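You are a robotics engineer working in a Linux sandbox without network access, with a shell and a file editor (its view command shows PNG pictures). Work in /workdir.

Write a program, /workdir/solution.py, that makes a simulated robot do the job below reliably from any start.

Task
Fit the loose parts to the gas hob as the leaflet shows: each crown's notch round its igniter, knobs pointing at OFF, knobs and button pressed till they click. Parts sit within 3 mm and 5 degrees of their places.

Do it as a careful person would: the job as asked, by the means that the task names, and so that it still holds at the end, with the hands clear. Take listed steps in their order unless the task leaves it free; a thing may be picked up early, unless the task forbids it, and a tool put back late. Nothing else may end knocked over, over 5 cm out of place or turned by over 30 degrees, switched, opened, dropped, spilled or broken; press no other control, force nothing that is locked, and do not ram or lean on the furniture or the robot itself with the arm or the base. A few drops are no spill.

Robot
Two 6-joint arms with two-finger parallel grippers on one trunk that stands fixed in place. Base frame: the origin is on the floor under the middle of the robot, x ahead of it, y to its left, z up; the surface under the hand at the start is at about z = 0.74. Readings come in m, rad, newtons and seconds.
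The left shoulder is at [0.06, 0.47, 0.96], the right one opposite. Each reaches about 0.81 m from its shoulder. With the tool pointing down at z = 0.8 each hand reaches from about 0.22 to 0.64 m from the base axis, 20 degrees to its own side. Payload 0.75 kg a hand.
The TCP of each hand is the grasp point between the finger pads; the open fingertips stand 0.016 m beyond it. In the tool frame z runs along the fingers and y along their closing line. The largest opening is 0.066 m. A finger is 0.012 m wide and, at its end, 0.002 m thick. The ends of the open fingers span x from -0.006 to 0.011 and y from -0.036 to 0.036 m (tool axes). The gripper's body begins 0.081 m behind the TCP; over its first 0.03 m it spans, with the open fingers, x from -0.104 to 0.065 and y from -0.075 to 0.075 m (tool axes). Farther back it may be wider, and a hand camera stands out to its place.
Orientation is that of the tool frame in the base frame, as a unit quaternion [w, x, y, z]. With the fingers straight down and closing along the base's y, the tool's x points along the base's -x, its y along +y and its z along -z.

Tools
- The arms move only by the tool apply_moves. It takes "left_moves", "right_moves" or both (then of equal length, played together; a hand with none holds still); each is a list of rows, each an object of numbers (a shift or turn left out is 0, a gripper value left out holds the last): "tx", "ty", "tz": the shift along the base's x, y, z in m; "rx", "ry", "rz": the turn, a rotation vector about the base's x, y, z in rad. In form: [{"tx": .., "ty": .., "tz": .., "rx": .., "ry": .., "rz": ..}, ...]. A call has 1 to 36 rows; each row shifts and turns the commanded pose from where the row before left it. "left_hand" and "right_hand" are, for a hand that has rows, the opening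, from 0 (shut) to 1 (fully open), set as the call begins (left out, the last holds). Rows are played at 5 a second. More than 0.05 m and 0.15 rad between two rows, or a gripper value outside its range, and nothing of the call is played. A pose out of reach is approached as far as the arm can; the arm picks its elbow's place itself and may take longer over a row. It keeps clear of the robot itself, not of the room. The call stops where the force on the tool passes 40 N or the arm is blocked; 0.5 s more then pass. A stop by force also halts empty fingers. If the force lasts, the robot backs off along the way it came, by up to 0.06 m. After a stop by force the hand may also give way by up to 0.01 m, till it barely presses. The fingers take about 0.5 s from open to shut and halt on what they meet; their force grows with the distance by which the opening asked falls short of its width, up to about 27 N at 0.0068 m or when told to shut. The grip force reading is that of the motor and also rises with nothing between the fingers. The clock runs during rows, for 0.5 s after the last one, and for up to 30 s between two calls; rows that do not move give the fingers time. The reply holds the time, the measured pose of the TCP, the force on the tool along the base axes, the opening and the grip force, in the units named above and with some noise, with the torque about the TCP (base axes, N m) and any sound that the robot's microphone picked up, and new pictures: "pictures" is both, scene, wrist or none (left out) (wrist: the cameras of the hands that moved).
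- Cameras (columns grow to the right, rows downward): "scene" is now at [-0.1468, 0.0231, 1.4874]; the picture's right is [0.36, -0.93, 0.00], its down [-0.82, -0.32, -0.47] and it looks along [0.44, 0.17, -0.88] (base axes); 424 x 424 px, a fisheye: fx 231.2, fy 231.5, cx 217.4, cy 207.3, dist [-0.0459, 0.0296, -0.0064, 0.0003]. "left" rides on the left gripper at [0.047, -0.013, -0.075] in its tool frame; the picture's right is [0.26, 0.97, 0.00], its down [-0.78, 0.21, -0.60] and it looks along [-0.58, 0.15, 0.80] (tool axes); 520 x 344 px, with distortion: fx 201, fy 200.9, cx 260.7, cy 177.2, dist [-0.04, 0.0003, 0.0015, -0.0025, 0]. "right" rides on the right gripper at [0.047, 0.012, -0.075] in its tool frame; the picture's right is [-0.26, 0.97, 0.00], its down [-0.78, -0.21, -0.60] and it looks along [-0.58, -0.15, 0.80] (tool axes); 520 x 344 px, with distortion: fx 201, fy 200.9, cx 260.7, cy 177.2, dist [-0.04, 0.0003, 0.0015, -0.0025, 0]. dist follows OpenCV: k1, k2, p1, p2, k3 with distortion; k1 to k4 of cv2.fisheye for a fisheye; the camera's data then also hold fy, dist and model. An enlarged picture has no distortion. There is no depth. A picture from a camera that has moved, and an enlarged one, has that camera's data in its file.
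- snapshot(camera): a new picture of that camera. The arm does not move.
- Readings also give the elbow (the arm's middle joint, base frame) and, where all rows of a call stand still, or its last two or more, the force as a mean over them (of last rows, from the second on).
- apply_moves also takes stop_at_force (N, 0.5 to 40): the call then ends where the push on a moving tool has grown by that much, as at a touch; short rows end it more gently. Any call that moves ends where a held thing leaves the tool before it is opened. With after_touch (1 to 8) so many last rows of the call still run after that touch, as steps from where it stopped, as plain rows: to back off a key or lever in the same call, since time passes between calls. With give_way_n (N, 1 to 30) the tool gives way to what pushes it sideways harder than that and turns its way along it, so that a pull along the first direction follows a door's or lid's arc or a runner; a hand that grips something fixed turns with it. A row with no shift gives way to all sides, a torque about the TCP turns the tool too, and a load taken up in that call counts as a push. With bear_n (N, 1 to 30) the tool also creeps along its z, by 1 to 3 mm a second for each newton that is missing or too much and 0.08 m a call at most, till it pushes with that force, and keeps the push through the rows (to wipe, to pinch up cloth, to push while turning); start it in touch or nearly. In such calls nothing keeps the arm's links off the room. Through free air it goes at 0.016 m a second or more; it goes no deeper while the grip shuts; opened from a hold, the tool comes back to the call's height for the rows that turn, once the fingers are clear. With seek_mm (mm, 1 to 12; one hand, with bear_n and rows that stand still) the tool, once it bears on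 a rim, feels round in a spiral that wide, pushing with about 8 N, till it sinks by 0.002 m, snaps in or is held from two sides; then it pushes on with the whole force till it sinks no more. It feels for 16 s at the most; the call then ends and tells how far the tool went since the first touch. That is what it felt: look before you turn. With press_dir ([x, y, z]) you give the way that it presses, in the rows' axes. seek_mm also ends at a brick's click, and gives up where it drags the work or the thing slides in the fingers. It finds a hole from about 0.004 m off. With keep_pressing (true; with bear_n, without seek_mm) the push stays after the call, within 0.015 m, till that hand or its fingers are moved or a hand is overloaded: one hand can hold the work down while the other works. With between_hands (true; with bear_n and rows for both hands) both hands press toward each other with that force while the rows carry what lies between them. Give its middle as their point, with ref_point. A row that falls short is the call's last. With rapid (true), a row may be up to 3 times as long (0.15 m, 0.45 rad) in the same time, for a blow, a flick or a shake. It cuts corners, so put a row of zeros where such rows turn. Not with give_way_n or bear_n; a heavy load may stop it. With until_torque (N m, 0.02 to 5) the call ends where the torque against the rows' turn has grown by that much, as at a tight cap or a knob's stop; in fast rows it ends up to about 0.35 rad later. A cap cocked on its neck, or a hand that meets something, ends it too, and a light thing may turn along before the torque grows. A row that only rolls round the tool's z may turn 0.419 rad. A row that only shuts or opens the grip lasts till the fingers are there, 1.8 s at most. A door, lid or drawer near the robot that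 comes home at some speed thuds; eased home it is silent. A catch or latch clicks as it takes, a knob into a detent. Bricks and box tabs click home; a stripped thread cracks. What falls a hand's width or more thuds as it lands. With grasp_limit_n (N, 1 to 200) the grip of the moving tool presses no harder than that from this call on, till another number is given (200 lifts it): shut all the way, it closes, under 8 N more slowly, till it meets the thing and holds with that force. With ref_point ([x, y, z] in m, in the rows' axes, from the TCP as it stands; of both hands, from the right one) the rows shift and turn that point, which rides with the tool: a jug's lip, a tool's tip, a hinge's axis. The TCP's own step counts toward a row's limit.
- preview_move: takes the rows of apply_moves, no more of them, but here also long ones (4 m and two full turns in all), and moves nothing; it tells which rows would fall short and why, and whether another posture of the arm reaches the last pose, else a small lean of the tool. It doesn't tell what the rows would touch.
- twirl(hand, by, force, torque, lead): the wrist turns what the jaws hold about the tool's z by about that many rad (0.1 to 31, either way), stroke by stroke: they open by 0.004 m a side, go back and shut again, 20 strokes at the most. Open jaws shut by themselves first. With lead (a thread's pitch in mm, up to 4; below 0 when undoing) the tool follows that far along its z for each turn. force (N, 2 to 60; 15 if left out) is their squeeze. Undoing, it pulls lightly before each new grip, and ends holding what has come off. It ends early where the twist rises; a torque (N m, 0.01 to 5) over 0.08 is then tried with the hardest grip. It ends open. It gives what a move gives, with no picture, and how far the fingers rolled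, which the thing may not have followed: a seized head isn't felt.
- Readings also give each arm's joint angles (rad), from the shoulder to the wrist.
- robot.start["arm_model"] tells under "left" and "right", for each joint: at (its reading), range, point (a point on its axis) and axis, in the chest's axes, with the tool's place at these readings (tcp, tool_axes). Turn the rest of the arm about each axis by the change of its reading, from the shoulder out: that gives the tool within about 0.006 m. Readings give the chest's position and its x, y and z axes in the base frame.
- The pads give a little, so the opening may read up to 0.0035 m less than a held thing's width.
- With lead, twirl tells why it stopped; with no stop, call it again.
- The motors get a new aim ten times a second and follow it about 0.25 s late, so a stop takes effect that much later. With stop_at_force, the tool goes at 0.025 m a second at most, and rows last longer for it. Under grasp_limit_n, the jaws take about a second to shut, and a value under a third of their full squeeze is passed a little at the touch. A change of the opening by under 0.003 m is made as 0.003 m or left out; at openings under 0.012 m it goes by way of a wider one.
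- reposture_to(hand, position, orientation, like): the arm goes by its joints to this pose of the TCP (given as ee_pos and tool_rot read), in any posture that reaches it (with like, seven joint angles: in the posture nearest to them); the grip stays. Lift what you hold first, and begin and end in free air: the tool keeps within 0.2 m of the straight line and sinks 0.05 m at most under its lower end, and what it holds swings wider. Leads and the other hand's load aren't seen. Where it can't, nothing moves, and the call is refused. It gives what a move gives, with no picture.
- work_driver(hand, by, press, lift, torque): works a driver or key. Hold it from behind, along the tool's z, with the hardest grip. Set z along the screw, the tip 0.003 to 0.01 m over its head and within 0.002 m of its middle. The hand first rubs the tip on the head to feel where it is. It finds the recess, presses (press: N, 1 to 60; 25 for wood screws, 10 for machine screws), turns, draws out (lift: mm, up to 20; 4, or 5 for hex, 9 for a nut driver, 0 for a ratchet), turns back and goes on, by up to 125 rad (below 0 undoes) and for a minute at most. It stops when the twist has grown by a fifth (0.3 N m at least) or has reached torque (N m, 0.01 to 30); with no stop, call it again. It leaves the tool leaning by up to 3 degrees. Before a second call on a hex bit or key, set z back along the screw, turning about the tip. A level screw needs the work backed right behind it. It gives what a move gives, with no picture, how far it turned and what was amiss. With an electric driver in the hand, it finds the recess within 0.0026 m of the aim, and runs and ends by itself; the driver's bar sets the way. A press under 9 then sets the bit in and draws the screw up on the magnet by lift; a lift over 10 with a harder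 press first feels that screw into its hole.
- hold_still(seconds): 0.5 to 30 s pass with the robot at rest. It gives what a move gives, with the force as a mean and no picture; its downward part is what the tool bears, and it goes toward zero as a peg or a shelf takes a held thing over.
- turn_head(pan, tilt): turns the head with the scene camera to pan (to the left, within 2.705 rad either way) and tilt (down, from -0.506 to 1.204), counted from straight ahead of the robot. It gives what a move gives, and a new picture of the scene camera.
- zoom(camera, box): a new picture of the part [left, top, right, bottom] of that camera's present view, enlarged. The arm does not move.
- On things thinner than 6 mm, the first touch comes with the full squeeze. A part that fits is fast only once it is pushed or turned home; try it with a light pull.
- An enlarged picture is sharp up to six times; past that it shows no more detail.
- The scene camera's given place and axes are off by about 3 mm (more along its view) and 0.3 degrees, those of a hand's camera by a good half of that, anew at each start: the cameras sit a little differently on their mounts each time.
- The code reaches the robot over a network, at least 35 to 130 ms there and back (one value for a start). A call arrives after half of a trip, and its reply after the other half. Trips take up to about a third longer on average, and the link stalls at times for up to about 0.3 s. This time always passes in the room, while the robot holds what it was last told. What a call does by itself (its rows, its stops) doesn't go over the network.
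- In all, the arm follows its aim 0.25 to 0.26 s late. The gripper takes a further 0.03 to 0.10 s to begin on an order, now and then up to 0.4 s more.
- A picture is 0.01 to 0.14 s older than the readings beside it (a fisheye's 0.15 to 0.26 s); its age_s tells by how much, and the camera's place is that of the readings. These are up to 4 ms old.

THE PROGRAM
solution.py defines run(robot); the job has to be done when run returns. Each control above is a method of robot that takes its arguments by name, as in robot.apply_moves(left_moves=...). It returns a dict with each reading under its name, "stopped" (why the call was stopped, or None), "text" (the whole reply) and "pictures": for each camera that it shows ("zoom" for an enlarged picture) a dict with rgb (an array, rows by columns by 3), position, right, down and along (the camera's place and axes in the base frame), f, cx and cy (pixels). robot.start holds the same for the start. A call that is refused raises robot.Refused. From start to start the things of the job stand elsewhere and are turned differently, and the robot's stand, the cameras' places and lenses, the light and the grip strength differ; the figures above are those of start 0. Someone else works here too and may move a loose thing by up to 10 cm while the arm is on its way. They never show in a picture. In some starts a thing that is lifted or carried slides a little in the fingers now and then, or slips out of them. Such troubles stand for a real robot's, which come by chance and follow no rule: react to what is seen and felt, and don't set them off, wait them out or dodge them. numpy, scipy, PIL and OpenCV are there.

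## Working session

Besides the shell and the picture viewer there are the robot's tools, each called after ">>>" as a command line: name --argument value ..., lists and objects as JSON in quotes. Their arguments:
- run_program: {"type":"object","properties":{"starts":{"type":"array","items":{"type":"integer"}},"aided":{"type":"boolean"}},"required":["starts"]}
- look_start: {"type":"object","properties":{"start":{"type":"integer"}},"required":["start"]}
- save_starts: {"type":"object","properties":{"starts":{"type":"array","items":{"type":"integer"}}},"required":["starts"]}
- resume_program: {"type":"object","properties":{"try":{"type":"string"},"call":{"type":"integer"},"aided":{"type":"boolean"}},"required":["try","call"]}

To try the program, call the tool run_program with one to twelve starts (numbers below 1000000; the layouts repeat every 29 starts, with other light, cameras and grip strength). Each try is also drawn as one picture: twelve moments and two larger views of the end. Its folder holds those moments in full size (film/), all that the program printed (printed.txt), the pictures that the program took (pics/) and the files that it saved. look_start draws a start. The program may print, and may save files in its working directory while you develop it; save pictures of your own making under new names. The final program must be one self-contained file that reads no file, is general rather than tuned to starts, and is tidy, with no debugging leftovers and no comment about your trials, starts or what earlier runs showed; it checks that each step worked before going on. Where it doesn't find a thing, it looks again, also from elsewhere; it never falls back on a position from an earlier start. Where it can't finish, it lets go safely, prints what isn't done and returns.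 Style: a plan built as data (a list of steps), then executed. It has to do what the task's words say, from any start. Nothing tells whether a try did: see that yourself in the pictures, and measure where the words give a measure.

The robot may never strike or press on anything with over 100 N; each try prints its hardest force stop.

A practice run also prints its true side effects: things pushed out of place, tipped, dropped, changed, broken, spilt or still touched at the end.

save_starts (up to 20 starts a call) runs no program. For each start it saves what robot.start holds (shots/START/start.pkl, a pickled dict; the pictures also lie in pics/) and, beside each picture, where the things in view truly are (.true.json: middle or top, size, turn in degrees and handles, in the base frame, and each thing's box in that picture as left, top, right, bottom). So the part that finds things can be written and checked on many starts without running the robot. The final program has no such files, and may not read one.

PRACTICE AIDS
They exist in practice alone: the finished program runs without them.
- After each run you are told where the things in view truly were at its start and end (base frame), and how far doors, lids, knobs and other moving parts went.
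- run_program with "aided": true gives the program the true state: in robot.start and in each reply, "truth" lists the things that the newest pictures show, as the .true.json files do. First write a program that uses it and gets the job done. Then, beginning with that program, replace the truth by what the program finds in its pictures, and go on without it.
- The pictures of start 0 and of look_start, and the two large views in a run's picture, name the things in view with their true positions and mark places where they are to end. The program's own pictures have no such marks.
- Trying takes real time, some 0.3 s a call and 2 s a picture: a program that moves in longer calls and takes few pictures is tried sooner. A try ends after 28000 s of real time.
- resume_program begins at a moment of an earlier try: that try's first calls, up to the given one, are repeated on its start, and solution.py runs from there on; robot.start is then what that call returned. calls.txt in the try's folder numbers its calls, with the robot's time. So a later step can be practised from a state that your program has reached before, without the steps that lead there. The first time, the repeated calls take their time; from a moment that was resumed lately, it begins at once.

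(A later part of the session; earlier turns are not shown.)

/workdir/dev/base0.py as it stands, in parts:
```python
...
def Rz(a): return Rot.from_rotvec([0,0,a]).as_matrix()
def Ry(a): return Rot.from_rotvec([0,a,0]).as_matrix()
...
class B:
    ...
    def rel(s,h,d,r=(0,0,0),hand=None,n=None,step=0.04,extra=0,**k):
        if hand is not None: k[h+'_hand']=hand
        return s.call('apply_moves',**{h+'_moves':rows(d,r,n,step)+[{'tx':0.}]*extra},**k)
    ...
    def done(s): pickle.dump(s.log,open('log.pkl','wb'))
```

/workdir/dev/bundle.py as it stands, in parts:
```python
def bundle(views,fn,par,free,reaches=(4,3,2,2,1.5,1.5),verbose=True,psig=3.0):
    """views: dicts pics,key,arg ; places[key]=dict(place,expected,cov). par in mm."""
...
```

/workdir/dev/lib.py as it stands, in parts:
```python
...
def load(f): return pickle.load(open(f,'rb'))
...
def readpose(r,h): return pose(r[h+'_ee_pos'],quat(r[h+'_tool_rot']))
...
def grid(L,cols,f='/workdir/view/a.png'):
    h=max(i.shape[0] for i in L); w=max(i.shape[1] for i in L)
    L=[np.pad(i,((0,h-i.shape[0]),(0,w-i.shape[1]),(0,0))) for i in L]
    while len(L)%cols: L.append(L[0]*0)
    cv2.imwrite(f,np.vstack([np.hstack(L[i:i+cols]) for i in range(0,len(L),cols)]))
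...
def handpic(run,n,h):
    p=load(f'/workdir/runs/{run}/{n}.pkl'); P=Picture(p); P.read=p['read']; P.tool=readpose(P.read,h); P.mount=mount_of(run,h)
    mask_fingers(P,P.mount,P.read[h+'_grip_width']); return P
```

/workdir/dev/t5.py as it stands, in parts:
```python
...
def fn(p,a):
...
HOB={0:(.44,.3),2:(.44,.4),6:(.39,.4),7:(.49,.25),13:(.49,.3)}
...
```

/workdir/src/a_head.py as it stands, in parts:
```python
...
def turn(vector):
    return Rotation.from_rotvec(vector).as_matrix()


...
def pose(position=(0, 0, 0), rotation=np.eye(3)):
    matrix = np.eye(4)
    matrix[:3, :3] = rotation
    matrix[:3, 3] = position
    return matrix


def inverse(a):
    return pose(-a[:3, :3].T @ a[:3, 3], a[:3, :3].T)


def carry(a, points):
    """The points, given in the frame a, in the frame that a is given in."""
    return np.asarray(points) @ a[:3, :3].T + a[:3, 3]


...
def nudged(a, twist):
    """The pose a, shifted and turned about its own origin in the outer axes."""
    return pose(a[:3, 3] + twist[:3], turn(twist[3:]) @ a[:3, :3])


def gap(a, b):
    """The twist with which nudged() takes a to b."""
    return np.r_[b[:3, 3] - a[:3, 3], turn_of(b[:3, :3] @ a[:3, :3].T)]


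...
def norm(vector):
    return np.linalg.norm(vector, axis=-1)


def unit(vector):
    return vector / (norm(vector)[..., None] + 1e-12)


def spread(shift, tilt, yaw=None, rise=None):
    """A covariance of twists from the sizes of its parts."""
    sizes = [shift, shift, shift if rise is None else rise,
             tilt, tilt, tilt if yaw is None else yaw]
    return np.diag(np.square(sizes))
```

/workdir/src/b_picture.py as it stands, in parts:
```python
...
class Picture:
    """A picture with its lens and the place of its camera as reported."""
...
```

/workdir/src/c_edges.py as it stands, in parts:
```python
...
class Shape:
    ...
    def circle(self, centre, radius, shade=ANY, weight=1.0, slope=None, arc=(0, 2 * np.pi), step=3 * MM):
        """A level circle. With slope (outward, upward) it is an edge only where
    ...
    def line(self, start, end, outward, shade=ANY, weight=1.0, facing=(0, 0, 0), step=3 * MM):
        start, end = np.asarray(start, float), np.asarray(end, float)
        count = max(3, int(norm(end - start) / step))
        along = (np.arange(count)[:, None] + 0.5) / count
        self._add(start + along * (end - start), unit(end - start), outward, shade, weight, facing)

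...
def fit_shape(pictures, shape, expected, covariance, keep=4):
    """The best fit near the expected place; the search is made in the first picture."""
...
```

View /workdir/view/a.png

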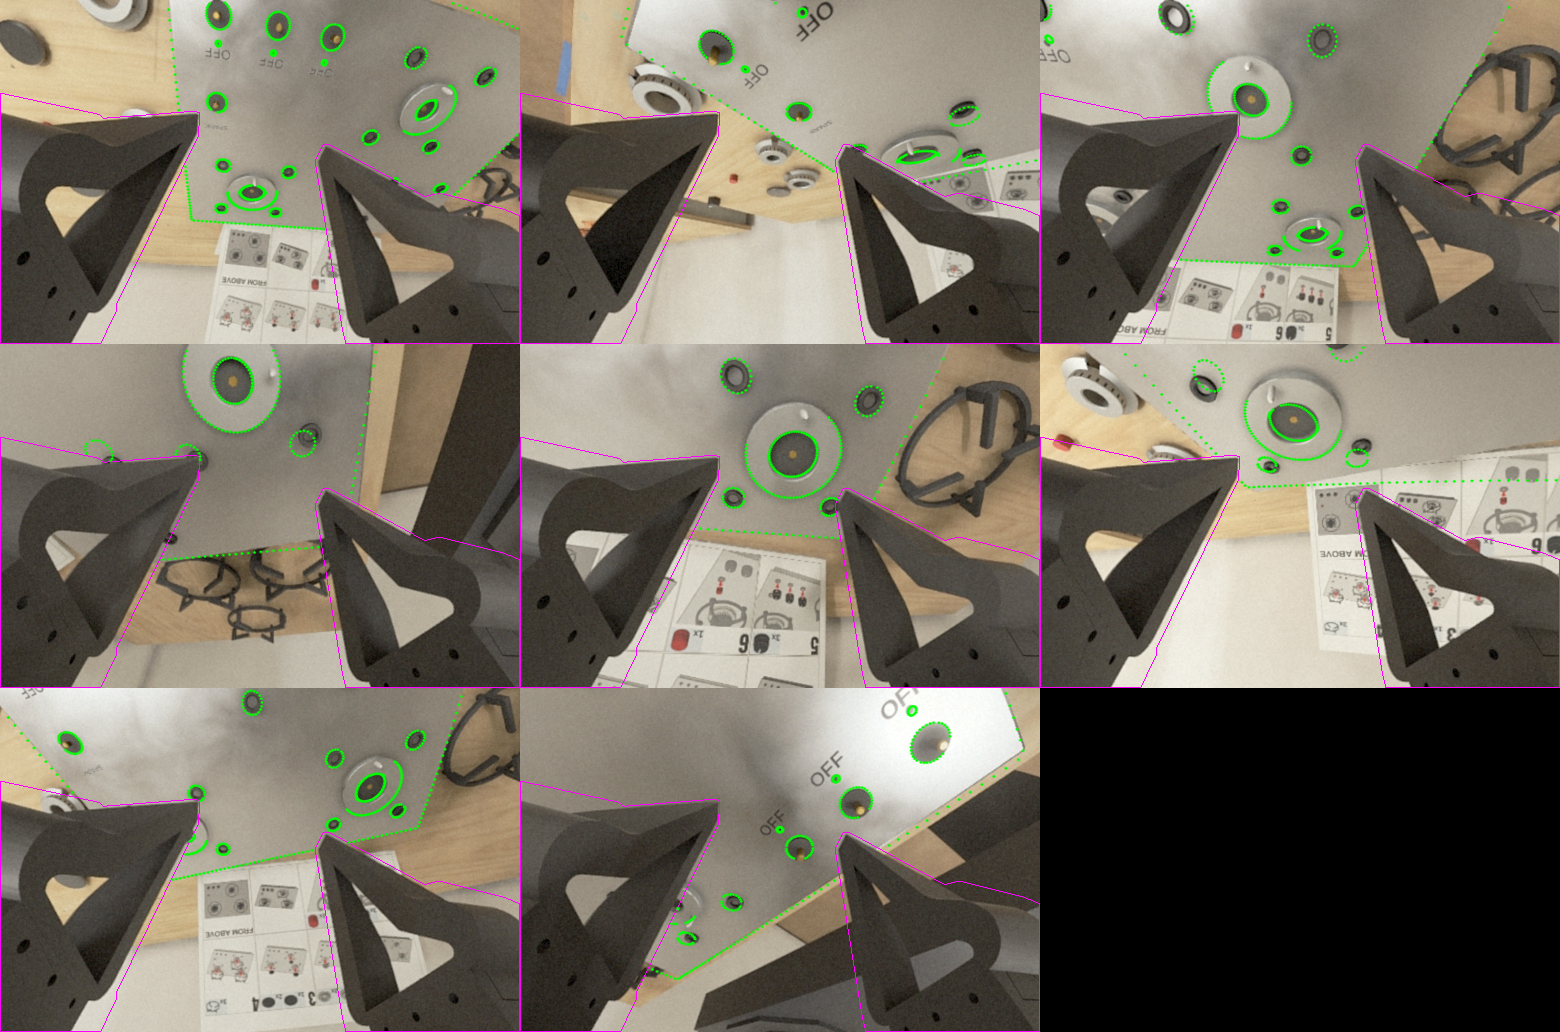

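```bash
cd /workdir
cat > src/e_arm.py <<'E'
# ------------------------------------------------------------- kinematics

TURNING = [0, 1, 3, 4, 5, 6]
DOWN = np.diag([-1.0, 1.0, -1.0])


class Kinematics:
    """A six-joint arm with a spherical wrist, from the robot's own description."""

    def __init__(self, model, chest):
        self.home = np.array(model["at"])[TURNING]
        self.limits = np.array(model["range"])[TURNING]
        self.axes = unit(np.array(model["axis"], float)[TURNING])
        self.points = np.array(model["point"])[TURNING] + chest
        self.tool = pose(np.array(model["tcp"]) + chest,
                         Rotation.from_matrix(np.array(model["tool_axes"]).T).as_matrix())

    def forward(self, joints):
        """The tool's pose and its Jacobian."""
        turns = turn(self.axes * (joints - self.home)[:, None])
        frame, axes, points = np.eye(4), [], []
        for axis, point, rotation in zip(self.axes, self.points, turns):
            axes.append(frame[:3, :3] @ axis)
            points.append(carry(frame, point))
            frame = frame @ pose(point - rotation @ point, rotation)
        tool = frame @ self.tool
        return tool, np.c_[np.cross(axes, tool[:3, 3] - np.array(points)), axes].T


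E
cat > dev/t6.py <<'E'
__name__='x'
exec(open('dev/t5.py').read())
par,places=load('dev/hobfit.pkl')
par.update(bx0=88,by0=145,bx1=88,by1=-135,bx2=-88,by2=60,sd=49.5,kx0=-138,kx1=-138,kx2=-138,kx3=-55,ky0=-85,ky1=-140,ky2=-195,ky3=-195,dot=24)
sh=fn(par,0); views=[]; D={}
for s in HOB:
    run='007_start%d'%s; H=pose([*HOB[s],.785]); prev=None
    for k in range(15):
        pics=[handpic(run,'h%02d_%s'%(k,t),'left') for t in '0z']; P=pics[0]
        best=None
        for j in range(15):
            if (s,j) not in places or abs(j-k)>2: continue
            Q=handpic(run,'h%02d_0'%j,'left'); err=gap(Q.tool,H@inverse(places[s,j]['place'])@inverse(Q.mount))
            e=inverse(nudged(P.tool,err)@P.mount)@H
            tcp=inverse(P.mount)[:3,3]; A=np.eye(6); r=e[:3,3]-tcp; A[:3,3:]=-np.array([[0,-r[2],r[1]],[r[2],0,-r[0]],[-r[1],r[0],0]]); cov=A@spread(4*MM,2*DEG)@A.T
            f=fit_shape(pics,sh,e,cov,keep=3)
            if best is None or f.count>best[0].count: best=f,e,cov
        f,e,cov=best; D[s,k]=dict(place=f.place,expected=e,cov=cov*4,m=f.matched); views.append(dict(pics=pics,key=(s,k)))
    pics=[Picture(load(f'runs/{run}/s_hob{t}.pkl')) for t in ['',0,1,2,3]]
    D[s,'s']=places[s,'s']; views.append(dict(pics=pics,key=(s,'s')))
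bundle((views,D),fn,par,'bh bhi roM roS riM riS rfM rfS fl sh sr sr0 dh dr dr0 dotr X Y ez'.split(),(3,2,2,1.5,1.5))
out=[]
for v in views:
    s,k=v['key']; H=pose([*HOB[s],.785]); P=v['pics'][0]
    if k=='s': print('scene',s,(gap(H,P.camera@D[s,k]['place'])*[1e3,1e3,1e3,57.3,57.3,57.3]).round(1)); continue
    out.append(dict(s=s,k=k,read=P.read,tool=P.tool,true=H@inverse(D[s,k]['place'])@inverse(P.mount),m=D[s,k]['m']))
print([round(o['m'],2) for o in out])
pickle.dump(out,open('dev/errdata.pkl','wb'))
E
python3 dev/t6.py
cat > dev/t7.py <<'E'
exec(open('dev/lib.py').read())
out=load('dev/errdata.pkl')
for s in [0,7]:
    K=Kinematics(load(f'shots/{s}/start.pkl')['arm_model']['left'],np.array([0,0,.96]))
    for o in out:
        if o['s']!=s: continue
        q=np.array(o['read']['left_joint angles'])[TURNING]; T,J=K.forward(q); e=gap(o['tool'],o['true'])
        print(s,o['k'],q.round(2),(e*[1e3,1e3,1e3,57.3,57.3,57.3]).round(1),(np.linalg.solve(J,e)*57.3).round(1))
E
python3 dev/t7.py
```

```text
bh=7.42(0.09) bhi=5.19(1.02) roM=39.47(0.05) roS=32.60(0.04) riM=20.61(0.09) riS=13.74(0.08) rfM=20.86(0.05) rfS=13.92(0.04) fl=-0.65(0.08) sh=3.17(0.07) sr=9.29(0.03) sr0=9.13(0.03) dh=2.19(0.08) dr=10.79(0.02) dr0=10.97(0.02) dotr=1.99(0.02) X=184.57(0.06) Y=239.61(0.08) ez=-1.83(0.09) | median miss 0.22, <1px 0.98
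scene 0 [ 1.8 -1.   1.3 -0.1  0.2 -0.2]
scene 2 [-0.4 -6.9  2.1 -0.1  0.1 -0.2]
scene 6 [ 4.9 -2.9  1.5 -0.1 -0.1  0. ]
scene 7 [-0.1 -2.7  5.6 -0.  -0.2 -0.4]
scene 13 [-4.9 -5.2  2.2 -0.3  0.1  0.1]
[np.float64(0.83), np.float64(0.88), np.float64(0.85), np.float64(0.83), np.float64(0.85), np.float64(0.75), np.float64(0.89), np.float64(0.86), np.float64(0.9), np.float64(0.87), np.float64(0.83), np.float64(0.77), np.float64(0.85), np.float64(0.87), np.float64(0.89), np.float64(0.8), np.float64(0.87), np.float64(0.87), np.float64(0.82), np.float64(0.8), np.float64(0.7), np.float64(0.88), np.float64(0.83), np.float64(0.85), np.float64(0.83), np.float64(0.79), np.float64(0.84), np.float64(0.81), np.float64(0.83), np.float64(0.88), np.float64(0.88), np.float64(0.91), np.float64(0.89), np.float64(0.86), np.float64(0.86), np.float64(0.81), np.float64(0.88), np.float64(0.86), np.float64(0.89), np.float64(0.87), np.float64(0.87), np.float64(0.84), np.float64(0.89), np.float64(0.89), np.float64(0.9), np.float64(0.85), np.float64(0.9), np.float64(0.86), np.float64(0.86), np.float64(0.83), np.float64(0.76), np.float64(0.87), np.float64(0.84), np.float64(0.88), np.float64(0.84), np.float64(0.82), np.float64(0.8), np.float64(0.86), np.float64(0.86), np.float64(0.89), np.float64(0.87), np.float64(0.92), np.float64(0.9), np.float64(0.84), np.float64(0.85), np.float64(0.79), np.float64(0.87), np.float64(0.86), np.float64(0.88), np.float64(0.88), np.float64(0.87), np.float64(0.8), np.float64(0.89), np.float64(0.89), np.float64(0.88)]
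0 0 [ 0.85  0.27  1.6  -0.02  1.28  0.85] [ 3.  -8.  -0.7  1.7 -4.7 -5.3] [ 2.6  0.3 -0.3 -4.9 -1.9 -1.2]
0 1 [ 0.85  0.35  1.69  0.02  1.1  -0.06] [ 1.4 -8.4 -1.6  1.5 -4.6 -6.2] [ 2.7  0.3 -0.1 -4.9 -2.  -1.3]
0 2 [ 0.84  0.16  2.13  0.07  0.38 -0.12] [ -6.7 -13.9   1.    1.7  -5.   -6.9] [ 3.1  0.3  0.1 -6.6 -2.4  0.5]
0 3 [ 0.87  0.35  1.7  -0.04  1.11  1.48] [ 2.  -9.2 -0.7  1.6 -4.7 -6.2] [ 2.8  0.3 -0.2 -5.2 -1.9 -1. ]
0 4 [ 0.24 -0.02  2.23  0.02  0.94  0.24] [ 2.3 -0.6 -1.2  3.6 -3.2 -6.9] [ 3.  -0.8  1.1 -5.4 -2.6 -0.7]
0 5 [ 0.23 -0.02  2.24  0.02  0.93 -0.98] [ 2.5 -0.5 -1.3  3.7 -2.8 -6.8] [ 3.  -0.5  0.8 -5.4 -2.2 -0.6]
0 6 [ 0.25 -0.02  2.24 -0.01  0.96  1.46] [ 3.3 -0.5 -0.7  3.6 -2.8 -6.9] [ 2.9 -0.5  0.7 -5.3 -2.1 -0.8]
0 7 [ 0.35 -0.24  2.58 -0.43  0.36  0.71] [  0.5 -13.1   3.2   3.6  -2.9  -7.7] [ 3.8 -0.5  0.8 -8.5 -1.6  2.9]
0 8 [0.09 0.46 1.53 0.   1.15 0.09] [ 1.3 -1.6 -1.1  4.9 -2.4 -6. ] [ 2.4 -0.8  1.6 -5.6 -2.7 -1.3]
0 9 [ 0.1   0.26  1.98 -0.12  0.42  0.2 ] [  0.4 -12.    2.6   5.   -2.3  -7.1] [ 2.6 -0.6  1.3 -6.9 -2.5 -0. ]
0 10 [ 0.56  0.36  1.78 -0.05  0.5   0.1 ] [ -4.4 -13.9   1.3   3.5  -4.5  -6.6] [ 2.6 -0.2  0.9 -6.  -2.7 -0.7]
0 11 [ 0.43  0.29  1.81 -0.    0.94  0.03] [ 1.6 -6.  -0.4  3.6 -3.7 -6.5] [ 2.8 -0.3  0.7 -5.5 -2.3 -1. ]
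0 12 [0.42 0.15 1.66 0.   1.25 0.02] [ 2.8 -3.1 -0.1  4.2 -3.8 -5.1] [ 2.7 -0.4  0.7 -5.4 -2.1 -1.1]
0 13 [ 0.74  0.15  2.06  0.06  0.7  -0.2 ] [ -1.1 -10.3  -0.6   2.   -4.6  -6.9] [ 3.   0.2  0.1 -5.3 -2.3 -0.8]
0 14 [ 0.77  0.3   1.89 -0.    0.97  2.96] [ 1.4 -7.9 -1.6  2.  -4.4 -6.7] [ 3.   0.2  0.  -5.5 -2.  -0.5]
7 0 [ 0.84  0.51  1.21 -0.    1.42  0.83] [ -3.  -10.3  -0.9  -1.9  -3.5  -1.1] [ 1.6 -1.6  2.8 -1.4 -5.   0.7]
7 1 [ 0.84  0.57  1.32  0.01  1.25 -0.06] [ -3.6 -10.6  -1.   -1.8  -3.3  -1.5] [ 1.6 -1.3  2.4 -1.3 -4.7  0.5]
7 2 [ 0.83  0.35  1.84  0.08  0.47 -0.13] [ -6.4 -11.5   5.1  -1.7  -3.4  -1.8] [ 2.  -1.   1.7 -2.1 -4.3  1.2]
7 3 [ 0.86  0.58  1.3  -0.04  1.28  1.46] [ -3.6 -10.7  -0.6  -2.   -3.5  -1.6] [ 1.7 -1.5  2.7 -1.5 -5.   0.7]
7 4 [0.35 0.17 2.   0.02 0.99 0.34] [-0.3 -4.3 -1.6 -0.  -4.  -1.7] [ 1.4 -1.7  2.8 -1.5 -4.8  0.5]
7 5 [ 0.33  0.16  2.01  0.03  0.99 -0.88] [-0.1 -4.4 -1.6  0.1 -3.9 -1.8] [ 1.4 -1.7  2.7 -1.5 -4.7  0.4]
7 6 [ 0.36  0.15  1.99 -0.02  1.03  1.57] [ 0.2 -4.4 -1.6 -0.2 -3.9 -1.9] [ 1.4 -1.7  2.7 -1.5 -4.7  0.4]
7 7 [ 0.47 -0.03  2.36 -0.5   0.43  0.87] [ -5.4 -13.2   3.1  -1.5  -2.7  -3.4] [ 1.9 -1.6  2.2 -2.6 -3.9  1.9]
7 8 [0.18 0.64 1.21 0.   1.28 0.18] [ 0.1 -3.1 -1.6  0.9 -3.8 -1.5] [ 0.9 -2.4  4.6 -1.6 -5.7 -0.1]
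7 9 [ 0.21  0.42  1.73 -0.19  0.53  0.34] [-2.2 -8.7  4.7  0.3 -3.6 -2.4] [ 1.1 -1.7  3.2 -2.4 -5.   0.9]
7 10 [ 0.59  0.57  1.41 -0.07  0.66  0.14] [ -5.3 -10.5   5.2  -0.9  -3.8  -1.9] [ 1.5 -1.7  3.3 -2.1 -5.2  0.8]
7 11 [ 0.48  0.49  1.51 -0.01  1.05  0.08] [-1.  -7.2  0.2 -0.5 -3.9 -1.7] [ 1.3 -1.8  3.2 -1.5 -5.1  0.3]
7 12 [ 0.48  0.38  1.33 -0.    1.35  0.08] [-0.5 -6.3  0.3 -0.3 -3.9 -1.2] [ 1.3 -2.1  3.4 -1.5 -4.9  0.3]
7 13 [ 0.75  0.34  1.75  0.05  0.82 -0.18] [ -3.8 -10.1   1.6  -1.4  -3.6  -1.7] [ 1.8 -1.2  2.1 -1.7 -4.6  0.8]
7 14 [ 0.78  0.5   1.55 -0.01  1.12  2.98] [-3.4 -9.7 -1.4 -1.6 -3.8 -1.6] [ 1.8 -1.4  2.7 -1.7 -5.1  1. ]
```

```bash
cd /workdir; cat > dev/t7.py <<'E'
exec(open('dev/lib.py').read())
from scipy.optimize import least_squares
out=load('dev/errdata.pkl')
def fkerr(K,q,E):
    # E: 7x6 twists: one before each joint (at its point), one at the tool
    turns=turn(K.axes*(q-K.home)[:,None]); F=np.eye(4)
    for i in range(6):
        p=K.points[i]; Re=turn(E[i,3:]); F=F@pose(p-Re@p+E[i,:3],Re)@pose(p-turns[i]@p,turns[i])
    return F@K.tool
def zero(K):
    K.tool,_=K.forward(np.zeros(6)); turns=turn(K.axes*(-K.home)[:,None]); F=np.eye(4); A=[];P=[]
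    for a,p,r in zip(K.axes,K.points,turns):
        A.append(F[:3,:3]@a);P.append(carry(F,p)); F=F@pose(p-r@p,r)
    K.axes=np.array(A);K.points=np.array(P);K.home=np.zeros(6)
def model(name,K,q,x):
    E=np.zeros((6,6)); dq=x[:6].copy(); x=x[6:]
    T0,J=K.forward(q)
    if 'b' in name: E[0,:3]=x[:3]*.1; x=x[3:]
    if 'B' in name: E[0,3:5]=x[:2]; x=x[2:]
    if 'g' in name:
        tau=J[2]; dq[1]+=x[0]*tau[1]; dq[2]+=x[1]*tau[2]; dq[4]+=x[2]*tau[4]; x=x[3:]
    if 'w' in name: E[5,:3]=x[:3]*.1; x=x[3:]
    if 'W' in name: E[5,3:5]=x[:2]; x=x[2:]
    if 'f' in name: E[4,:3]=x[:3]*.1; x=x[3:]
    if 's' in name: dq+=x[:6]*(q-[.4,.3,1.8,0,1,0]); x=x[6:]
    T=fkerr(K,q+dq,E)
    if 'a' in name: T[:3,3]=T0[:3,3]+(1+x[0])*(T[:3,3]-T0[:3,3]); x=x[1:]
    return gap(T0,T)
NP=dict(b=3,B=2,g=3,w=3,W=2,f=3,s=6,a=1)
for name in ['','b','bB','bg','bw','bW','bf','a','ab','bs','bgw','bBgwW','bBgwWfs']:
  R=[];X=[]
  for s in [0,2,6,7,13]:
    K=Kinematics(load(f'shots/{s}/start.pkl')['arm_model']['left'],np.array([0,0,.96])); zero(K)
    O=[o for o in out if o['s']==s]; Q=[np.array(o['read']['left_joint angles'])[TURNING] for o in O]; Y=np.array([gap(o['tool'],o['true']) for o in O])
    W=np.array([1e3,1e3,1e3,57.3*3,57.3*3,57.3*3])
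    def res(x): return np.r_[((np.array([model(name,K,q,x) for q in Q])-Y)*W).ravel(),x*3]
    r=least_squares(res,np.zeros(6+sum(NP[c] for c in name))); R.append(r.fun[:6*len(O)].reshape(-1,6)/[1,1,1,3,3,3]); X.append(r.x)
  print(name.ljust(8),np.concatenate(R).std(0).round(2))
  if name in('b','ab','bw','bgw'): print((np.array(X)*57.3).round(1))
E
python3 dev/t7.py
```

```text
         [1.01 1.76 0.57 0.21 0.17 0.1 ]
b        [0.25 0.25 0.24 0.13 0.16 0.08]
[[ 1.6  0.3 -0.5 -5.3 -1.7 -2.2 -4.5 -2.7 -1.1]
 [ 0.1  0.3 -0.5 -0.3 -0.3 -0.9 -2.  -0.2 -1.1]
 [ 0.6  0.   0.2 -1.8  0.6 -4.9  1.8 -0.8 -0.4]
 [ 0.6 -0.   0.1 -1.6 -3.7 -0.4 -6.9 -0.6 -0.7]
 [ 1.   0.1 -0.1 -3.2 -0.5 -1.2 -1.1 -1.2 -0.9]]
bB       [0.23 0.21 0.18 0.1  0.15 0.08]
bg       [0.22 0.25 0.23 0.12 0.16 0.08]
bw       [0.24 0.23 0.25 0.12 0.16 0.08]
[[ 1.6  0.3 -0.5 -5.3 -1.7 -2.1 -4.5 -2.8 -1.3  0.2  0.2 -0.1]
 [ 0.1  0.3 -0.5 -0.3 -0.3 -0.9 -2.  -0.2 -0.9 -0.  -0.   0.2]
 [ 0.7  0.   0.3 -1.8  0.5 -4.8  1.8 -0.9  0.2 -0.2  0.5  0.4]
 [ 0.6 -0.1  0.2 -1.6 -3.7 -0.3 -7.  -0.7 -0.5 -0.2  0.3  0.3]
 [ 1.   0.2 -0.2 -3.2 -0.5 -1.2 -1.  -1.2 -0.8  0.2 -0.2  0. ]]
bW       [0.23 0.21 0.23 0.13 0.16 0.07]
bf       [0.2  0.25 0.24 0.12 0.16 0.08]
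a        [0.94 1.71 0.55 0.22 0.17 0.11]
ab       [0.24 0.24 0.24 0.13 0.16 0.08]
[[ 1.5  0.3 -0.5 -5.3 -1.7 -2.2 -4.5 -2.7 -1.2  0.1]
 [ 0.1  0.3 -0.5 -0.3 -0.3 -0.9 -1.9 -0.2 -1.   3.1]
 [ 0.6  0.   0.2 -1.8  0.6 -4.9  1.8 -0.8 -0.4  0.8]
 [ 0.6 -0.1  0.1 -1.5 -3.7 -0.4 -6.8 -0.5 -0.9  2.3]
 [ 1.   0.2 -0.1 -3.2 -0.5 -1.2 -1.1 -1.3 -0.9 -1.6]]
bs       [0.24 0.25 0.24 0.12 0.16 0.07]
bgw      [0.22 0.22 0.25 0.12 0.15 0.08]
[[ 1.6  0.1 -0.4 -5.3 -1.7 -2.1 -4.5 -2.8 -1.7 -0.3  0.5 -0.3  0.1  0.2 -0.3]
 [ 0.   0.3 -0.4 -0.3 -0.4 -0.9 -2.  -0.2 -0.8  0.   0.7 -1.7  0.1 -0.1  0.2]
 [ 0.7 -0.3  0.6 -1.8  0.5 -4.8  1.8 -1.   0.1 -0.5  0.9 -2.2 -0.4  0.4  0.6]
 [ 0.6 -0.  -0.  -1.6 -3.9 -0.3 -7.1 -0.7  0.5  0.2 -1.2 -0.3 -0.3  0.4  1.2]
 [ 1.   0.1  0.1 -3.2 -0.4 -1.2 -0.9 -1.2 -1.2 -0.3  1.4 -1.5  0.4 -0.3 -0.3]]
bBgwW    [0.2  0.19 0.14 0.09 0.14 0.07]
bBgwWfs  [0.18 0.18 0.12 0.1  0.13 0.06]
```

```bash
cd /workdir
cat > src/e_arm.py <<'E'
# ------------------------------------------------------------- kinematics

TURNING = [0, 1, 3, 4, 5, 6]
DOWN = np.diag([-1.0, 1.0, -1.0])


class Kinematics:
    """A six-joint arm with a spherical wrist, from the robot's own description."""

    def __init__(self, model, chest):
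        self.limits = np.array(model["range"])[TURNING]
        self.axes = unit(np.array(model["axis"], float)[TURNING])
        self.points = np.array(model["point"])[TURNING] + chest
        self.tool = pose(np.array(model["tcp"]) + chest,
                         Rotation.from_matrix(np.array(model["tool_axes"]).T).as_matrix())
        self.tool, self.axes, self.points = self._chain(-np.array(model["at"])[TURNING])
        self.signs = np.sign(self.axes.sum(axis=1))
        self.shoulder = self.points[1]
        self.upper = (self.points[2] - self.shoulder)[[0, 2]]
        self.forearm = self.points[4, 2] - self.points[2, 2]
        self.hand = self.tool[2, 3] - self.points[4, 2]

    def _chain(self, joints):
        frame, axes, points = np.eye(4), [], []
        for axis, point, rotation in zip(self.axes, self.points, turn(self.axes * joints[:, None])):
            axes.append(frame[:3, :3] @ axis)
            points.append(carry(frame, point))
            frame = frame @ pose(point - rotation @ point, rotation)
        return frame @ self.tool, np.array(axes), np.array(points)

    def forward(self, joints):
        """The tool's pose and its Jacobian."""
        tool, axes, points = self._chain(joints)
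        return tool, np.c_[np.cross(axes, tool[:3, 3] - points), axes].T

    def solve(self, tools):
        """Elbow-up joints for tool poses, and how much reach is left (below 0: too far)."""
        rotations = tools[..., :3, :3] @ self.tool[:3, :3].T
        wrist = tools[..., :3, 3] - self.hand * rotations[..., 2] - self.shoulder
        waist = np.arctan2(wrist[..., 1], wrist[..., 0])
        upper, span = norm(self.upper), norm(wrist)
        cosine = (span ** 2 - upper ** 2 - self.forearm ** 2) / (2 * upper * self.forearm)
        bend = np.arccos(np.clip(cosine, -1, 1))
        slope = (np.arctan2(norm(wrist[..., :2]), wrist[..., 2])
                 - np.arctan2(self.forearm * np.sin(bend), upper + self.forearm * np.cos(bend)))
        offset = np.arctan2(*self.upper)
        forearm = Rotation.from_euler("ZY", np.stack([waist, slope + bend], axis=-1)).as_matrix()
        m = np.swapaxes(forearm, -1, -2) @ rotations
        joints = np.stack([waist, slope - offset, bend + offset,
                           np.arctan2(m[..., 1, 2], m[..., 0, 2]),
                           np.arccos(np.clip(m[..., 2, 2], -1, 1)),
                           np.arctan2(m[..., 2, 1], -m[..., 2, 0])], axis=-1)
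        return joints * self.signs, upper + self.forearm - span


E
cat > dev/e5.py <<'E'
def run(robot):
    b=B(robot); h='left'; K=Kinematics(robot.start['arm_model'][h],np.array(robot.start['chest position']))
    def rd(): return pose(*b.pose(h))
    cmd=[rd()]; rec=[]
    def to(T,extra=0,n=None,**k):
        g=gap(cmd[0],T); b.rel(h,g[:3],g[3:],extra=extra,n=n,**k); cmd[0]=T
        rec.append((K.solve(T)[0],K.solve(rd())[0],np.array(b.r[h+'_joint angles'])[TURNING],b.r[h+'_ft_force'],b.r[h+'_ft_torque'],b.r['clock']))
    rng=np.random.default_rng(1)
    for P,R in [([.35,.3,.87],Rz(-.5)@DOWN),([.58,.1,.87],Rz(-.6)@Ry(-.45)@DOWN)]:
        T=pose(P,R); to(T); q0=K.solve(T)[0]
        for i in range(3): to(T,extra=3)
        for u in list(np.arange(1,11))+list(np.arange(9,-11,-1))+list(np.arange(-9,1)):
            to(K.forward(q0+u*np.array([.002,.002,.002,.004,.004,.004]))[0])
        for i in range(25):
            to(K.forward(q0+rng.normal(size=6)*np.array([.012,.012,.012,.025,.025,.025]))[0])
    pickle.dump(rec,open('rec.pkl','wb')); b.done()
E
cat dev/base0.py src/a_head.py src/e_arm.py dev/e5.py > solution.py
python3 - <<'E'
exec(open('/workdir/dev/lib.py').read())
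for h in ['left','right']:
    d=load('/workdir/shots/3/start.pkl'); K=Kinematics(d['arm_model'][h],np.array([0,0,.96])); print(K.solve(readpose(d,h)),d[h+'_joint angles'])
    q=np.array([.3,.2,1.5,.4,.9,-2]); print(K.solve(K.forward(q)[0]))
E
```

```text
(array([0.3956, 0.1619, 1.4244, 0.0002, 1.5713, 0.3928]), np.float64(0.11070746284580207)) [0.396, 0.161, 0.0, 1.426, 0.0, 1.571, 0.393]
(array([ 0.3003,  0.1999,  1.5   ,  0.3997,  0.9   , -1.9994]), np.float64(0.1242574690521947))
(array([1.0727, 0.394 , 1.0436, 0.001 , 1.7204, 1.0663]), np.float64(0.053609109725929915)) [1.073, 0.393, 0.0, 1.045, 0.002, 1.719, 1.066]
(array([ 0.2999,  0.2001,  1.4998,  0.3999,  0.9003, -1.9998]), np.float64(0.12424110716599895))
```

>>> run_program --starts '[0,7]'

```text
start 0: the program ran to its end; ended at 114 s after 138 calls; force stops 0; side effects: none; picture: runs/010_start0/film.png
truly, at the start (base frame, m): medium burner crown middle [0.565, -0.045, 0.751], turned -83.0 degrees; medium burner cap middle [0.379, -0.324, 0.746], turned -61.0 degrees; pan support middle [0.342, 0.635, 0.763], turned -93.0 degrees; medium burner crown middle [0.296, -0.009, 0.751], turned -101.0 degrees; medium burner cap middle [0.594, -0.14, 0.746], turned -74.0 degrees; pan support middle [0.513, 0.645, 0.763], turned -98.0 degrees; small burner crown middle [0.455, -0.009, 0.751], turned -142.0 degrees; small burner cap middle [0.358, -0.126, 0.746], turned -170.0 degrees; pan support middle [0.456, 0.842, 0.763], turned 156.0 degrees; hob knob middle [0.274, -0.134, 0.752], turned -26.0 degrees; hob knob middle [0.331, -0.204, 0.752], turned 177.0 degrees; hob knob middle [0.524, -0.334, 0.752], turned 150.0 degrees; spark button cap middle [0.475, -0.154, 0.748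], turned 39.0 degrees; gas hob middle [0.44, 0.3, 0.773], turned -90.0 degrees
truly, at the end (base frame, m): medium burner crown middle [0.565, -0.045, 0.751], turned -83.0 degrees; medium burner cap middle [0.379, -0.324, 0.746], turned -61.0 degrees; pan support middle [0.342, 0.635, 0.763], turned -93.0 degrees; medium burner crown middle [0.296, -0.009, 0.751], turned -101.0 degrees; medium burner cap middle [0.594, -0.14, 0.746], turned -74.0 degrees; pan support middle [0.513, 0.645, 0.763], turned -98.0 degrees; small burner crown middle [0.455, -0.009, 0.751], turned -142.0 degrees; small burner cap middle [0.358, -0.126, 0.746], turned -170.0 degrees; pan support middle [0.456, 0.842, 0.763], turned 156.0 degrees; hob knob middle [0.274, -0.134, 0.752], turned -26.0 degrees; hob knob middle [0.331, -0.204, 0.752], turned 177.0 degrees; hob knob middle [0.524, -0.334, 0.752], turned 150.0 degrees; spark button cap middle [0.475, -0.154, 0.748], turned 39.0 degrees; gas hob middle [0.44, 0.3, 0.773], turned -90.0 degrees; gas hob leaflet middle [0.777, 0.32, 0.873], turned -98.0 degrees

start 7: the program ran to its end; ended at 125 s after 138 calls; force stops 0; side effects: none; picture: runs/010_start7/film.png
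truly, at the start (base frame, m): medium burner crown middle [0.612, -0.088, 0.751], turned 161.0 degrees; medium burner cap middle [0.487, -0.209, 0.746], turned 95.0 degrees; pan support middle [0.386, 0.594, 0.763], turned -92.0 degrees; medium burner crown middle [0.324, -0.083, 0.751], turned 105.0 degrees; medium burner cap middle [0.336, -0.265, 0.746], turned 77.0 degrees; small burner crown middle [0.447, -0.061, 0.751], turned -87.0 degrees; small burner cap middle [0.542, -0.343, 0.746], turned -10.0 degrees; pan support middle [0.428, 0.803, 0.763], turned -8.0 degrees; hob knob middle [0.389, -0.18, 0.752], turned 157.0 degrees; hob knob middle [0.415, -0.255, 0.752], turned -120.0 degrees; hob knob middle [0.394, -0.383, 0.752], turned 36.0 degrees; spark button cap middle [0.593, -0.285, 0.748], turned -87.0 degrees; gas hob middle [0.49, 0.25, 0.773], turned -90.0 degrees
truly, at the end (base frame, m): medium burner crown middle [0.612, -0.088, 0.751], turned 161.0 degrees; medium burner cap middle [0.487, -0.209, 0.746], turned 95.0 degrees; pan support middle [0.386, 0.594, 0.763], turned -92.0 degrees; medium burner crown middle [0.324, -0.083, 0.751], turned 105.0 degrees; medium burner cap middle [0.336, -0.265, 0.746], turned 77.0 degrees; small burner crown middle [0.447, -0.061, 0.751], turned -87.0 degrees; small burner cap middle [0.542, -0.343, 0.746], turned -10.0 degrees; pan support middle [0.428, 0.803, 0.763], turned -8.0 degrees; hob knob middle [0.389, -0.18, 0.752], turned 157.0 degrees; hob knob middle [0.415, -0.255, 0.752], turned -120.0 degrees; hob knob middle [0.394, -0.383, 0.752], turned 36.0 degrees; spark button cap middle [0.593, -0.285, 0.748], turned -87.0 degrees; gas hob middle [0.49, 0.25, 0.773], turned -90.0 degrees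; gas hob leaflet middle [0.829, 0.276, 0.873], turned -89.0 degrees
```

```bash
cd /workdir
cat >> dev/lib.py <<'E'
def plot(series,w=330,h=230,title='',lines=True):
    im=np.full((h,w,3),255,np.uint8); A=np.vstack([np.c_[x,y] for x,y in series]); lo,hi=A.min(0),A.max(0); hi=np.maximum(hi,lo+1e-9)
    f=lambda p:(int(30+(p[0]-lo[0])/(hi[0]-lo[0])*(w-40)),int(h-18-(p[1]-lo[1])/(hi[1]-lo[1])*(h-36)))
    cv2.line(im,f((lo[0],0)),f((hi[0],0)),(200,200,200)); cv2.line(im,f((0,lo[1])),f((0,hi[1])),(200,200,200))
    for (x,y),c in zip(series,[(200,0,0),(0,0,220),(0,150,0),(150,0,150),(0,150,150),(0,0,0)]*5):
        P=[f(p) for p in zip(x,y)]
        for p in P: cv2.circle(im,p,2,c,-1)
        if lines:
            for a,b in zip(P,P[1:]): cv2.line(im,a,b,c)
    cv2.putText(im,'%s x[%.3g,%.3g] y[%.3g,%.3g]'%(title,lo[0],hi[0],lo[1],hi[1]),(2,12),0,.4,(0,0,0)); return im
E
cat > dev/t8.py <<'E'
exec(open('dev/lib.py').read())
L=[]
for s in [0,7]:
  rec=load(f'runs/010_start{s}/rec.pkl'); n=len(rec)//2
  C=np.array([r[0] for r in rec])*1e3; Q=np.array([r[1] for r in rec])*1e3
  if s==0: print((Q-C)[:4].round(1))
  for j in range(6):
    L.append(plot([(C[a+3:a+44,j]-C[a,j],Q[a+3:a+44,j]-C[a,j]) for a in (0,n)],w=280,title='j%d'%j))
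  for j in range(6):
    L.append(plot([((C[a+44:a+n,j]-Q[a+43:a+n-1,j]),(Q[a+44:a+n,j]-Q[a+43:a+n-1,j])) for a in (0,n)],w=280,lines=False,title='j%d'%j))
grid(L,6)
E
python3 dev/t8.py
```

```text
[[-14.7 -17.   -2.4  19.7  17.2 -21.5]
 [-14.4 -17.2   0.4  19.7  14.6 -23.3]
 [-15.  -16.3   0.4  20.4  15.7 -24.2]
 [-14.9 -16.5   1.5  20.4  14.7 -24.2]]
```

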